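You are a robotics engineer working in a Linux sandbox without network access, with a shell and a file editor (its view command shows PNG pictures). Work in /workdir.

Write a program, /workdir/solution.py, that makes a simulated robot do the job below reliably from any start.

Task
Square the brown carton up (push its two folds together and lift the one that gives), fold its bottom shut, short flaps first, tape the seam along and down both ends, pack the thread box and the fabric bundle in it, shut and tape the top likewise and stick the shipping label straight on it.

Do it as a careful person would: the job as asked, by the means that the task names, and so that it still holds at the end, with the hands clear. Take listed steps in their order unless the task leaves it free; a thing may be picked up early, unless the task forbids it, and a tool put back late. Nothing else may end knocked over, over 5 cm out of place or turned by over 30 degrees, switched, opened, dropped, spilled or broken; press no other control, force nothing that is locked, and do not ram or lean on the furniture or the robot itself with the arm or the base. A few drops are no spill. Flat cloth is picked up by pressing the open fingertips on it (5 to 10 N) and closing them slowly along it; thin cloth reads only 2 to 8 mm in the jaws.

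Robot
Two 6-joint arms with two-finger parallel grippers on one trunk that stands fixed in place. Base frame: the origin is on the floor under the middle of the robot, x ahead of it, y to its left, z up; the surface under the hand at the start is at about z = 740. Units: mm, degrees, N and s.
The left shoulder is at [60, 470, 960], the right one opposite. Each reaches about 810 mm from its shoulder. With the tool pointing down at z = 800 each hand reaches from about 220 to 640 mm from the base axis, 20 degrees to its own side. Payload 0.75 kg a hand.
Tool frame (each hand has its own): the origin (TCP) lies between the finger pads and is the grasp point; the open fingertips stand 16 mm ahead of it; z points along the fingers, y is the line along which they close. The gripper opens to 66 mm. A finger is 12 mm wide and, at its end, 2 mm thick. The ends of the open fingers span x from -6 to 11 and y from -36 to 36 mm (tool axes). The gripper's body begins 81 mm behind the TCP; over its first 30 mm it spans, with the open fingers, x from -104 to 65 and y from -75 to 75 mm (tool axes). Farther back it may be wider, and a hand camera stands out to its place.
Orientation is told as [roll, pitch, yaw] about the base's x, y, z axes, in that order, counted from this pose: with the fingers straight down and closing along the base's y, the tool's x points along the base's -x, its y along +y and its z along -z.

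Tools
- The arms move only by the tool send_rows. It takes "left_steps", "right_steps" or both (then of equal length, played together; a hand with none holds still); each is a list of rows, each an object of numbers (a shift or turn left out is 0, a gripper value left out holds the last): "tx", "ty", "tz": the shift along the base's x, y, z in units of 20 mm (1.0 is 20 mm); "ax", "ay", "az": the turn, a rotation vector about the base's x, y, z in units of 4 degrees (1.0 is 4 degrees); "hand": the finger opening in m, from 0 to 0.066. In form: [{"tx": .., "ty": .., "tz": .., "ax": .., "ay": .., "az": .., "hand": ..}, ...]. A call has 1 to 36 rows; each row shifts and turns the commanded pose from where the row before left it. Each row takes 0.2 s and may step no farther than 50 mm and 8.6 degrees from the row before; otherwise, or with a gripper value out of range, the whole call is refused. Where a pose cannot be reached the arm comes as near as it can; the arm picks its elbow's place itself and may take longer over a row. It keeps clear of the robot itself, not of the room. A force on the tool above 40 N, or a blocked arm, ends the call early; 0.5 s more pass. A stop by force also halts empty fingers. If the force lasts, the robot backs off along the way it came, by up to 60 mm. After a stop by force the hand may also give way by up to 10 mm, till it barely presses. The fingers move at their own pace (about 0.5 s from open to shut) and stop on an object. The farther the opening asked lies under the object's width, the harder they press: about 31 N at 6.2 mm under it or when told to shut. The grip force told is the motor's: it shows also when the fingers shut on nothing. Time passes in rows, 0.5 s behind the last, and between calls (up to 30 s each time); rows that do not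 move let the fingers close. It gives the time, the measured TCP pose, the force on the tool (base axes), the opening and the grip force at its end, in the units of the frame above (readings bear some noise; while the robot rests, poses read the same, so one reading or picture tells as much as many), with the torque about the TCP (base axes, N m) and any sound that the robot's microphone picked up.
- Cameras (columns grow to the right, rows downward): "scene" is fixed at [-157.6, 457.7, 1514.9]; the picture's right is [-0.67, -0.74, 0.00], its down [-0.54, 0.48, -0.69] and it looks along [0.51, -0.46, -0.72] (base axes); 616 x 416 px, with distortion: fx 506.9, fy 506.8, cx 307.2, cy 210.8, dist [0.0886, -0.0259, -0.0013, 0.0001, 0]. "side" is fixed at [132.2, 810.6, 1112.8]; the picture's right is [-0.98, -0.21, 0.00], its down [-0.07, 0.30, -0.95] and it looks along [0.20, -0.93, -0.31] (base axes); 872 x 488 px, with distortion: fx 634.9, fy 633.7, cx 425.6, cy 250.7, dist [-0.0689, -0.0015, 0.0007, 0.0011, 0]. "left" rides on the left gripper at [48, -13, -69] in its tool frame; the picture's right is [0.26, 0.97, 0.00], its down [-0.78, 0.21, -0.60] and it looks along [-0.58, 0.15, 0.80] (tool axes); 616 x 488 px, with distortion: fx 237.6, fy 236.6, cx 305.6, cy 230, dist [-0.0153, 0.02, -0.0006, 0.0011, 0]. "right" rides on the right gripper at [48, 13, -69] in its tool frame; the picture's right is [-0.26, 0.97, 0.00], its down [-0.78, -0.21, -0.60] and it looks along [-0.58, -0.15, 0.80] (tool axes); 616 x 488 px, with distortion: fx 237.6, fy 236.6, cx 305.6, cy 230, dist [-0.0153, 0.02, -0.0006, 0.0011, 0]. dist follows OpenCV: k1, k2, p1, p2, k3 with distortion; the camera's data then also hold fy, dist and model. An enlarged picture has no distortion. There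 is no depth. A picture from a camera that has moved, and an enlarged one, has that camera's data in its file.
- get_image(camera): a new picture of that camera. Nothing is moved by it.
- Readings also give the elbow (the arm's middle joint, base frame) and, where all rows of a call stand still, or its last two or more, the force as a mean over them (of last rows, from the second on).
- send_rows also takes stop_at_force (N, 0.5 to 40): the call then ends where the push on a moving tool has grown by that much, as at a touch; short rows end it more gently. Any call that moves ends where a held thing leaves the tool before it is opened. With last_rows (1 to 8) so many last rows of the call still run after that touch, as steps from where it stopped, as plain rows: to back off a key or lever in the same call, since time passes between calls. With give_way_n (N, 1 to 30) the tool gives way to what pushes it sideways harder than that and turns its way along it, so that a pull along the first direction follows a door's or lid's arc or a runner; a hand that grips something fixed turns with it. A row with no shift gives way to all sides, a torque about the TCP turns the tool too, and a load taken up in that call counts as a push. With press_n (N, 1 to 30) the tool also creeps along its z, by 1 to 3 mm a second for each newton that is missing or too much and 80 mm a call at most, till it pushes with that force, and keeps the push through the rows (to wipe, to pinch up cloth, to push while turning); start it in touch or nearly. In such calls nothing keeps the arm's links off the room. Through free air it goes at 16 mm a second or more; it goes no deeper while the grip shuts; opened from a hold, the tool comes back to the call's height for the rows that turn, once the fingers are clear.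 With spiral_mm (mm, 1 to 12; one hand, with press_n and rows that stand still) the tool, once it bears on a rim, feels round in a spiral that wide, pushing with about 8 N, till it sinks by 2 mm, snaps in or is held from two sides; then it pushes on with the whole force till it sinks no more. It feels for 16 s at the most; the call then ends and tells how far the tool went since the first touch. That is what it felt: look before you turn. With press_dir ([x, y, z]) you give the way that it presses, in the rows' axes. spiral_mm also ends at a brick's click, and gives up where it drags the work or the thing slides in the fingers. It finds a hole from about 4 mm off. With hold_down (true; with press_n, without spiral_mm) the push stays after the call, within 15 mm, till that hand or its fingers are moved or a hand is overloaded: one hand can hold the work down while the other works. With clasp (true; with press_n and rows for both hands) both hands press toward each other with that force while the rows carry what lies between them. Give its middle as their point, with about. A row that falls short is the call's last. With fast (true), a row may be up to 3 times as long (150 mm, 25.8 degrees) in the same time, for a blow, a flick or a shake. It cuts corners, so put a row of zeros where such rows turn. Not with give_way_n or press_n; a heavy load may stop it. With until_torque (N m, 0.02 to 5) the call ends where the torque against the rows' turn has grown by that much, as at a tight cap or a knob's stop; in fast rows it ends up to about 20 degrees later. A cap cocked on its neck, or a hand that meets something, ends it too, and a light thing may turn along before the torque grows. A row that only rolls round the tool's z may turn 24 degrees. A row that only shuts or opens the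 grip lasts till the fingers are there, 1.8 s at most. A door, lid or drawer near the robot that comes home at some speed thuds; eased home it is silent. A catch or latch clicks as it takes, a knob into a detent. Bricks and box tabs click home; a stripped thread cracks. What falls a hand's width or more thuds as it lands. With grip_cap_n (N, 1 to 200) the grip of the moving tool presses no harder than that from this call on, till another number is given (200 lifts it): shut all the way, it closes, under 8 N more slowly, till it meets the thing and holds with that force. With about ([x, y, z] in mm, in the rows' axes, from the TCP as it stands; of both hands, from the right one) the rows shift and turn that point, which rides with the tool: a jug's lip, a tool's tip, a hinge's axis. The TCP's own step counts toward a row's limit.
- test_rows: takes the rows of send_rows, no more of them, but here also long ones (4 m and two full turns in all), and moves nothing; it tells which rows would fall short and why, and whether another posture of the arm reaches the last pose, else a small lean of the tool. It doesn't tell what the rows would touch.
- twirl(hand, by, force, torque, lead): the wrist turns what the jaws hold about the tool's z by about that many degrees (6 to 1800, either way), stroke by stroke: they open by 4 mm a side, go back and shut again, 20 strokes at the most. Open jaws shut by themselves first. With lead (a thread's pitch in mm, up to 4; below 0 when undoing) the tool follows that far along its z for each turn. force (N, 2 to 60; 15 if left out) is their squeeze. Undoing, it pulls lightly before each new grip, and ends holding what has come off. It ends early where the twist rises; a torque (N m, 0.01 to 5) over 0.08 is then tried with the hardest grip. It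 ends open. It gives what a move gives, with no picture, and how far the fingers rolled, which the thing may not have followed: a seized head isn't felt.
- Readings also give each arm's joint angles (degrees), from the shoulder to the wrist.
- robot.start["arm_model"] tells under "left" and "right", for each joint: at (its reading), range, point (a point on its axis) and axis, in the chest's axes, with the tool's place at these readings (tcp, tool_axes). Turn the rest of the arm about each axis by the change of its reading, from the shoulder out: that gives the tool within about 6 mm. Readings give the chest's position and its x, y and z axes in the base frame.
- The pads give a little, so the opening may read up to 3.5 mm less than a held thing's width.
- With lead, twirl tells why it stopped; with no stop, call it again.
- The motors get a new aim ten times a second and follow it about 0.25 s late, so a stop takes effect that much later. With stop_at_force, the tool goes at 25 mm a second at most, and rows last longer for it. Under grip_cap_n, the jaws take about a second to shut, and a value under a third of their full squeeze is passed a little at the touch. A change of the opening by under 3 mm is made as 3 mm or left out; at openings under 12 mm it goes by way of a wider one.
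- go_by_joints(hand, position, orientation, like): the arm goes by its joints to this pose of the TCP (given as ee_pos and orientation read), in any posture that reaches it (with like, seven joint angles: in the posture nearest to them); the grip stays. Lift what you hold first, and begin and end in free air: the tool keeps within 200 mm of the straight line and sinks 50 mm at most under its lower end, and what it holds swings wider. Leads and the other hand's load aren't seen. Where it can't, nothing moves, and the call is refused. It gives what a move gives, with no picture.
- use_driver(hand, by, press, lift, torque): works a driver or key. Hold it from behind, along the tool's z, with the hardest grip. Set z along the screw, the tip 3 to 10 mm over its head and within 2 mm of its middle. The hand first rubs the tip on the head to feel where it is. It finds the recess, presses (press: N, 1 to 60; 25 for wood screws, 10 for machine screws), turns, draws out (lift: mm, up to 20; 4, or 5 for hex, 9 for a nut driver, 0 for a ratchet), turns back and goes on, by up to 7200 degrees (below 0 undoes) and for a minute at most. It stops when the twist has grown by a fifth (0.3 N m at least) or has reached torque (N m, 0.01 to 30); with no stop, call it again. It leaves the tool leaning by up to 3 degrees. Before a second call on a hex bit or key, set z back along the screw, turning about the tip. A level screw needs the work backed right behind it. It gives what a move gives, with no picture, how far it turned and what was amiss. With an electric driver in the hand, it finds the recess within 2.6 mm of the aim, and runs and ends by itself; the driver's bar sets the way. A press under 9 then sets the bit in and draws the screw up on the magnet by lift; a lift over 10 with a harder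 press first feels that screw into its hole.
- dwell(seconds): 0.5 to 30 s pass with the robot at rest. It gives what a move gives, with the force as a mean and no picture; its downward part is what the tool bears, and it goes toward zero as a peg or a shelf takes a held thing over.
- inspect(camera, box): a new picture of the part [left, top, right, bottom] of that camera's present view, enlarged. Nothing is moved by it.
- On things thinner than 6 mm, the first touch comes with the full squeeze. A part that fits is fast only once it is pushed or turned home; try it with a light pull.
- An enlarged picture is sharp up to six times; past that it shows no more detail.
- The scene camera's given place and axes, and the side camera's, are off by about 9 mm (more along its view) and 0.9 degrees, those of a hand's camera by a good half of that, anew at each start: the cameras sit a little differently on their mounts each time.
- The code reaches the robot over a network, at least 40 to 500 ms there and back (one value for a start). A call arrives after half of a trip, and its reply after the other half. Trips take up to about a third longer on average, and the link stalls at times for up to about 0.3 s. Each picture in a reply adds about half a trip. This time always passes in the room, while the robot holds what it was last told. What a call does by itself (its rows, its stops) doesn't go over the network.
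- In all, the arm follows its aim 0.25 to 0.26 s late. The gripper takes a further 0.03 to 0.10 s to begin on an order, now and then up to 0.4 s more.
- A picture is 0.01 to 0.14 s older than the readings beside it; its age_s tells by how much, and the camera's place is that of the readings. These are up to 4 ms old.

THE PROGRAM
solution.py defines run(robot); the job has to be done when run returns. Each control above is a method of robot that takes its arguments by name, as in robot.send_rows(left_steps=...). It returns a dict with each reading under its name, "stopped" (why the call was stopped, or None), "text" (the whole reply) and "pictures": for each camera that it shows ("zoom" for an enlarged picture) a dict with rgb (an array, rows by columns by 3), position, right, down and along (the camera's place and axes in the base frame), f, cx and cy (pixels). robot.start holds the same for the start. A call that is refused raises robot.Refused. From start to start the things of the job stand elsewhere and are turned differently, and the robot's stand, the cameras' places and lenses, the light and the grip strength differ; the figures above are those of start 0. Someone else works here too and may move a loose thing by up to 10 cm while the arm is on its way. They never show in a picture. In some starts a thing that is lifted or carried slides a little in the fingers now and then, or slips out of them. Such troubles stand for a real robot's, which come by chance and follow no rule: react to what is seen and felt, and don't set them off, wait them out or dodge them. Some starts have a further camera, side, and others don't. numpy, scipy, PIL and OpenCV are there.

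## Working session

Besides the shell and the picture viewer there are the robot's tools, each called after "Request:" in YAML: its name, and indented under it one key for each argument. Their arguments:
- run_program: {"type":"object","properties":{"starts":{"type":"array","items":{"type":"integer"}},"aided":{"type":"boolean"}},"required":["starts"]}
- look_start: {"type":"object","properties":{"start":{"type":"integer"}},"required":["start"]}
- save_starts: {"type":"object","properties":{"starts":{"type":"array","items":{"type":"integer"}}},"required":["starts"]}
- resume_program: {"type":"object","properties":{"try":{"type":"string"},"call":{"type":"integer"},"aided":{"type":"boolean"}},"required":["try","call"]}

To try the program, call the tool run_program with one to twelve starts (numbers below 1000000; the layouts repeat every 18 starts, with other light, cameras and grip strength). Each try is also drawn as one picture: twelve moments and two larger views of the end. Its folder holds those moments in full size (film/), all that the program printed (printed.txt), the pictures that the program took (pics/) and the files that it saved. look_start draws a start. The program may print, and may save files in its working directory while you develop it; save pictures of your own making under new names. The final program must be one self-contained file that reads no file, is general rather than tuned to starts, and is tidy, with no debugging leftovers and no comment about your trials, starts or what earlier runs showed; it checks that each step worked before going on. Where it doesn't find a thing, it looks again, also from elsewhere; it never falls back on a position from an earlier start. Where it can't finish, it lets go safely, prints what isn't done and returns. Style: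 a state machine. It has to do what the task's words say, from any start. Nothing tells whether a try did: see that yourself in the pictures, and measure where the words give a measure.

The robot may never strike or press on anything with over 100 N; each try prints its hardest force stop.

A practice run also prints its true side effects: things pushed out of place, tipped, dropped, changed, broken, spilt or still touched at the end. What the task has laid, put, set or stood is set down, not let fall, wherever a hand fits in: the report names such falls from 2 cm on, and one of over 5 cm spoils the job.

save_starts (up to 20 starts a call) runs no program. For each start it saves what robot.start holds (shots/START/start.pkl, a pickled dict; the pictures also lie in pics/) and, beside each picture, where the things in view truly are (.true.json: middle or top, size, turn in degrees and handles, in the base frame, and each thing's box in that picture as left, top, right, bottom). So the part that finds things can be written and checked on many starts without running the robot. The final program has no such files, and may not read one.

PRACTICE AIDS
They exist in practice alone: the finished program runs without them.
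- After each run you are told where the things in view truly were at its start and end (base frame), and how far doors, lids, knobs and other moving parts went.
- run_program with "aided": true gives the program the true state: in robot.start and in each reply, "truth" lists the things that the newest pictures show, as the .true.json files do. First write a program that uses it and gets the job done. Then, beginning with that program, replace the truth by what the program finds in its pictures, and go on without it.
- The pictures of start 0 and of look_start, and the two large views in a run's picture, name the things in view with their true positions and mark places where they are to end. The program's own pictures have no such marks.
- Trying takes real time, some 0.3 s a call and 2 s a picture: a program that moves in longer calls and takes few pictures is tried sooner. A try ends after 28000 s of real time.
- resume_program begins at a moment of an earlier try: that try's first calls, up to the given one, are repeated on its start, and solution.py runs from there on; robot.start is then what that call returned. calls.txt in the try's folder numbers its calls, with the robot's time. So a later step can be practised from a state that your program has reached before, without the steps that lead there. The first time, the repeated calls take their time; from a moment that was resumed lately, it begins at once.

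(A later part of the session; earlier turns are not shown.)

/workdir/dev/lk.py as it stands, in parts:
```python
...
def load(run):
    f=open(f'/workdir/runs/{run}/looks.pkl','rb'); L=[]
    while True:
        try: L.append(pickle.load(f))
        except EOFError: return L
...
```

```bash
cd /workdir && ls runs/082_start17 runs/082_start17/pics | head -40; cat dev/obst.py; cat dev/lk.py dev/mont.py; sed -n 1,60p dev/xl.py
```

```text
runs/082_start17:
calls.pkl
calls.txt
film
film.png
log.txt
looks.pkl
pics
printed.txt
solution.py
states.pkl

runs/082_start17/pics:
000_left.json
000_left.png
000_right.json
000_right.png
000_scene.json
000_scene.png
000_side.json
000_side.png
003_left.json
003_left.png
004_right.json
004_right.png
008_left.json
008_left.png
012_left.json
012_left.png
013_right.json
013_right.png
017_left.json
017_left.png
018_right.json
018_right.png
025_left.json
025_left.png
026_right.json
026_right.png
029_left.json
exec(open('/workdir/dev/ex.py').read()); exec(open('/workdir/dev/hand.py').read())
TB=[(261,295,-78),(454,324,162),(337,265,-45),(416,289,-97),(401,275,-87),(403,295,-28),(564,232,-7),(398,299,-66),(351,240,161),(341,289,-83),(379,229,172),(363,278,-160),(359,307,-58),(456,277,-112),(523,310,-128),(324,261,-130),(334,281,-111),(356,289,165)]
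FD=[(511,275,-90),(507,278,-56),(639,274,-100),(611,275,-90),(687,254,-72)]
GN=[(374,-366,10),(473,-332,-14),(452,-366,9),(453,-343,15),(474,-366,10),(470,-341,11)]
def obstacles(tb=True):
    o={'table':(Pose(),(200,-900,600),(900,900,740)),'platform':(Pose(),(-300,-700,600),(170,700,833)),'leaflet':(Pose((607,-65,740),ry(30)),(0,-210,0),(5,210,300))}
    if tb: o.update({f'T{i}':(flat_pose(*t),(-63,-26,0),(63,26,44)) for i,t in enumerate(TB)})
    o.update({f'F{i}':(flat_pose(*t),(-60,-90,0),(60,59,76)) for i,t in enumerate(FD)})
    for i,t in enumerate(GN): o.update({f'G{i}{k[0]}':v for k,v in gunparts(flat_pose(*t,769)).items()})
    return o
def worstclear(h,poses,things,w=66,below=20,fingers=False):
    out={}
    for p in poses:
        for k,v in clear(h,p,things,w,fingers,below).items(): out[k]=min(v,out.get(k,99))
    return out
"""lk.py cols width run:index:hand ...  or  lk.py run  (list)"""
import sys,pickle,cv2,numpy as np
def load(run):
    f=open(f'/workdir/runs/{run}/looks.pkl','rb'); L=[]
    while True:
        try: L.append(pickle.load(f))
        except EOFError: return L
def sheet(ims,cols,w,out='/tmp/a.png'):
    ims=[cv2.resize(i,(w,int(i.shape[0]*w/i.shape[1])),interpolation=cv2.INTER_AREA) for i in ims]; h=max(i.shape[0] for i in ims)
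    S=np.zeros((h*-(-len(ims)//cols),w*cols,3),np.uint8)
    for k,i in enumerate(ims): S[k//cols*h:k//cols*h+i.shape[0],k%cols*w:k%cols*w+w]=i
    cv2.imwrite(out,S[...,::-1])
if __name__=='__main__':
    if len(sys.argv)==2: print(' '.join(f"{i}:{e['state'][:9]}/{e['tag']}" for i,e in enumerate(load(sys.argv[1]))))
    else:
        ims=[]
        for a in sys.argv[3:]:
            r,i,h=a.split(':'); e=load(r)[int(i)]
            for k in e['pics']:
                if k[0] in h: im=np.array(e['pics'][k]['rgb']).copy(); cv2.putText(im,f"{r[4:]} {i} {e['tag']} {k[0]}",(5,20),0,0.7,(255,255,0),2); ims.append(im)
        sheet(ims,int(sys.argv[1]),int(sys.argv[2]))
#!/usr/bin/env python3
"""mont.py out cols width files..."""
import sys,cv2,numpy as np,os
def mont(files,cols,w,out='/tmp/a.png'):
    ims=[]
    for f in files:
        im=cv2.imread(f) if isinstance(f,str) else f
        im=cv2.resize(im,(w,int(im.shape[0]*w/im.shape[1])),interpolation=cv2.INTER_AREA if w<im.shape[1] else cv2.INTER_CUBIC)
        if isinstance(f,str): cv2.putText(im,os.path.basename(f)[:-4],(3,14),0,0.5,(0,255,255),1)
        ims.append(im)
    rows=[]
    for i in range(0,len(ims),cols):
        r=ims[i:i+cols]; h=max(x.shape[0] for x in r)
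        r=[cv2.copyMakeBorder(x,0,h-x.shape[0],0,0,0) for x in r]
        r=np.hstack(r); r=cv2.copyMakeBorder(r,0,0,0,cols*w-r.shape[1],0); rows.append(r)
    cv2.imwrite(out,np.vstack(rows))
if __name__=='__main__':
    mont(sys.argv[3:],int(sys.argv[1]),int(sys.argv[2]))
"""exploration helpers (dev only)"""
import numpy as np, cv2, json
from scipy.spatial.transform import Rotation as Rot
np.set_printoptions(precision=1,suppress=True,linewidth=160)
R0=np.diag([-1.,1,-1])
def rpy2R(o): return Rot.from_euler('xyz',o,degrees=True).as_matrix()@R0
def R2rpy(R): return Rot.from_matrix(R@R0).as_euler('xyz',degrees=True)
def rv(v): return Rot.from_rotvec(np.radians(np.array(v,float))).as_matrix()
def unit(v): v=np.array(v,float); return v/np.linalg.norm(v)
def frame(z,y=None,x=None):
    z=unit(z)
    if y is not None:
        y=np.array(y,float); y=unit(y-z*(y@z)); x=np.cross(y,z)
    else:
        x=np.array(x,float); x=unit(x-z*(x@z)); y=np.cross(z,x)
    return np.c_[x,y,z]
class X:
    def __init__(s,robot,cmd=None):
        s.r=robot; s.last=robot.start
        s.cmd={h:[np.array(s.last[h+'_ee_pos'],float),rpy2R(s.last[h+'_orientation'])] for h in('left','right')}
        if cmd: s.cmd=cmd
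    def pose(s,h): return np.array(s.last[h+'_ee_pos'],float),rpy2R(s.last[h+'_orientation'])
    def show(s,tag=''):
        o=s.last
        for h in('left','right'):
            print(tag,h[0],'t',o.get('t'),'p',o[h+'_ee_pos'],'cmd',s.cmd[h][0],'o',o[h+'_orientation'],R2rpy(s.cmd[h][1]),'F',o[h+'_ft_force'],'g',o[h+'_grip_width'],o[h+'_grasp_force'],o['stopped'] or '')
    def rows(s,h,p,R,n,hand=None):
        p0,Ra=s.cmd[h]
        p=p0 if p is None else np.array(p,float); R=Ra if R is None else R
        d=(p-p0)/n/20; w=np.degrees(Rot.from_matrix(R@Ra.T).as_rotvec())/n/4
        row=dict(tx=d[0],ty=d[1],tz=d[2],ax=w[0],ay=w[1],az=w[2])
        row={k:float(v) for k,v in row.items()}
        if hand is not None: row['hand']=hand/1000
        s.cmd[h]=[p,R]
        return [dict(row) for _ in range(n)]
    def need(s,h,p,R,step,turn):
        p0,Ra=s.cmd[h]
        a=0 if p is None else np.linalg.norm(np.array(p)-p0)/step
        b=0 if R is None else np.degrees(Rot.from_matrix(R@Ra.T).magnitude())/turn
        return max(1,int(np.ceil(max(a,b))))
    def move(s,left=None,right=None,step=30,turn=6,n=None,quiet=False,**kw):
        t={h:(tuple(v)+(None,None))[:3] for h,v in(('left',left),('right',right)) if v is not None}
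        n=n or max(s.need(h,v[0],v[1],step,turn) for h,v in t.items())
        rows={h:s.rows(h,v[0],v[1],n,v[2]) for h,v in t.items()}
        for i in range(0,n,36):
            s.last=s.r.send_rows(**{h+'_steps':v[i:i+36] for h,v in rows.items()},**kw)
            if s.last['stopped']: break
        if not quiet: s.show()
        return s.last
    def truth(s,cam='scene',names=None):
        o=s.r.get_image(camera=cam)
        for t in o.get('truth',[]):
            if names is None or any(n in t['name'] for n in names):
                print('   T',t['name'].replace('brown carton','C'),{k:v for k,v in t.items() if k in('centre','top','yaw','tilt','now','pivot')})
        return o
def project(pic,P):
    d=np.atleast_2d(np.array(P,float))-pic['position']
    u=d@pic['right']/(d@pic['along']); v=d@pic['down']/(d@pic['along'])
    if 'dist' in pic:
        k1,k2,p1,p2,k3=pic['dist']; r2=u*u+v*v; g=1+k1*r2+k2*r2*r2+k3*r2**3
```

```bash
cd /workdir/runs && grep -n -B8 -A40 'slipped' 081_start14/log.txt | cut -c1-150 | head -120; grep -l slipped 08*/log.txt; grep -h slipped 08*/log.txt
```

```text
240-   L61 tape g 473 -344 5 f0.97/144 | T 469 -341 5
241-   L62 tape g 472 -342 5 f0.89/165 | T 469 -341 5
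242-  approached#464 | l tip 370 -35 848 lead 2 2 3 F 0 1 21 g66 | r tip 427 -361 824 lead 0 -1 -1 F 4 1 -5 g56
243-  gripped#466 | l tip 370 -34 848 lead 3 1 3 F 0 -1 22 g66 | r tip 428 -361 759 lead -1 -2 -1 F 3 1 6 g22
244-  up#468 | l tip 370 -35 848 lead 3 2 3 F 0 0 22 g66 | r tip 429 -360 988 lead -2 -3 0 F 2 2 -11 g22
245-   L63 gun alpha 51 tcp -57 -18 2 centre 464 -339 962 | T [461.0, -338.0, 961.0]
246-== tape_seam # 469 t 873
247-  !! 471 ['stopped in row 7 (right hand): the held thing left the tool; the commanded pose is now the']
248:tape_seam: a thing slipped out of the fingers
249-  trouble#471 | l tip 370 -35 848 lead 0 0 0 F 0 -1 1 g66 | r tip 523 -236 1035 lead 0 0 0 F -4 -1 -3 g0
250-   L64 snap trouble
251-      T 419 -42 -20 92 90 90 90 90
252-== leave_seam # 474 t 879
253-== start_over # 474 t 879
254-== look_at_carton # 478 t 885
255-   L65 top 427 -45 -21 89 86 85 85 90 f0.94/222 | T 419 -42 -20 92 90 90 90 90
256-== hold_shut # 482 t 893
257-   L66 top 426 -43 -20 89 87 88 83 90 f0.81/291 | T 419 -42 -20 92 90 90 90 90
258-  approached#487 | l tip 375 -29 925 lead 0 -2 1 F 0 5 2 g66 | r tip 459 -79 922 lead 1 -1 1 F -10 -10 -2 g0
259-== hand_over # 488 t 906
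260-  held#490 | l tip 372 -31 848 lead 2 0 3 F -1 3 20 g66 | r tip 446 -116 916 lead 1 -2 2 F 11 10 -2 g0
261-   L67 top 428 -45 -21 89 88 86 90 92 f0.90/83 | T 420 -40 -20 92 90 90 90 90
262-== take_gun # 493 t 913
263-   (no find)
264-   (no find)
265-   L70 tape g 477 -209 221 f0.76/86 | T 472 -204 -140
266-   L71 tape g 474 -207 220 f0.87/100 | T 472 -204 -140
267-  !! 505 ['stopped in row 3 (right hand): the force on the tool passed its limit at 43 N (the reading']
268-   L72 tape g 480 -204 221 f0.92/128 | T 472 -204 -140
269-  !! 508 ['stopped in row 3 (right hand): the force on the tool passed its limit at 40 N (the reading']
270-  approached#508 | l tip 372 -32 848 lead 0 0 0 F 0 0 1 g66 | r tip 512 -156 849 lead 0 0 0 F -6 -4 1 g56
271-  !! 509 ['stopped in row 9 (right hand): the force on the tool passed its limit at 48 N (the reading']
272-take_gun: met something at the tape gun
273-  trouble#509 | l tip 372 -32 848 lead 0 0 0 F 0 0 1 g66 | r tip 518 -151 849 lead 0 0 0 F -6 -4 0 g56
274-   L73 snap trouble
275-      T 430 -34 -17 92 90 90 90 90
276-== lift_gun # 512 t 937
277-== start_over # 512 t 937
278-== look_at_carton # 516 t 943
279-   L74 top 436 -36 -18 89 86 85 90 92 f0.95/213 | T 428 -33 -17 92 90 90 90 90
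280-== hold_shut # 520 t 950
281-   L75 top 435 -34 -17 89 86 88 90 92 f0.81/300 | T 428 -33 -17 92 90 90 90 90
282-  approached#525 | l tip 383 -24 925 lead 0 -1 1 F 0 5 2 g66 | r tip 470 -68 922 lead 1 -2 1 F -9 -8 -1 g0
283-== hand_over # 526 t 964
284-STOPPED
080_start2/log.txt
081_start12/log.txt
081_start14/log.txt
082_start23/log.txt
take_gun: a thing slipped out of the fingers
take_gun: a thing slipped out of the fingers
pack: a thing slipped out of the fingers
tape_seam: a thing slipped out of the fingers
take_gun: a thing slipped out of the fingers
```

```bash
cd /workdir && for s in 17 19 21 23; do python3 dev/lk.py 082_start$s | tr ' ' '\n' | grep -E 'drawn|label|pregrasp' | tr '\n' ' '; echo; done; python3 - <<'E'
import json,glob
for s in range(18):
    T={}
    for f in glob.glob(f'/workdir/shots/{s}/pics/*.true.json'):
        d=json.load(open(f)); d=d if isinstance(d,list) else d.get('things',d)
        for t in d: T[t['name']]=t
    t=T.get('shipping label'); print(s,t and (t['centre'],t['yaw']),end='; ')
E
```

```text
1:look_at_c/label 72:take_labe/label 73:take_labe/label 74:take_labe/pregrasp 75:take_labe/drawn 76:lay_label/carton 77:lay_label/label 78:lay_label/label 79:lay_label/pressed 80:lay_label/opened 81:lay_label/out 
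1:look_at_c/label 66:take_labe/label 67:take_labe/label 68:take_labe/pregrasp 69:take_labe/drawn 70:lay_label/carton 71:lay_label/label 72:lay_label/label 73:lay_label/pressed 74:lay_label/opened 75:lay_label/out 
2:look_at_c/label 63:take_labe/label 64:take_labe/label 65:take_labe/pregrasp 66:take_labe/drawn 67:lay_label/carton 68:lay_label/trouble 
2:look_at_c/label 78:take_labe/label 79:take_labe/label 80:take_labe/pregrasp 81:take_labe/drawn 82:lay_label/carton 83:lay_label/label 84:lay_label/label 85:lay_label/pressed 86:lay_label/opened 87:lay_label/out 
0 ([485.0, 275.0, 815.0], -90.0); 1 ([647.0, 343.0, 815.0], -94.0); 2 ([485.0, 263.0, 815.0], -56.0); 3 ([605.0, 284.0, 815.0], -114.0); 4 ([614.0, 278.0, 815.0], -100.0); 5 ([677.0, 245.0, 815.0], -60.0); 6 ([690.0, 297.0, 815.0], -93.0); 7 ([639.0, 310.0, 815.0], -102.0); 8 ([585.0, 275.0, 815.0], -90.0); 9 ([485.0, 275.0, 815.0], -90.0); 10 ([585.0, 275.0, 815.0], -90.0); 11 ([485.0, 275.0, 815.0], -90.0); 12 ([485.0, 275.0, 815.0], -90.0); 13 ([684.0, 237.0, 815.0], -88.0); 14 ([662.0, 246.0, 815.0], -72.0); 15 ([607.0, 291.0, 815.0], -71.0); 16 ([535.0, 275.0, 815.0], -90.0); 17 ([585.0, 275.0, 815.0], -90.0); 
```

```bash
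cd /workdir && python3 dev/lk.py 4 400 082_start17:74:l 082_start17:75:l 082_start17:77:l 082_start17:78:l 082_start19:69:l 082_start19:71:l 082_start23:81:l 082_start23:83:l
```

```text
(no output)
```

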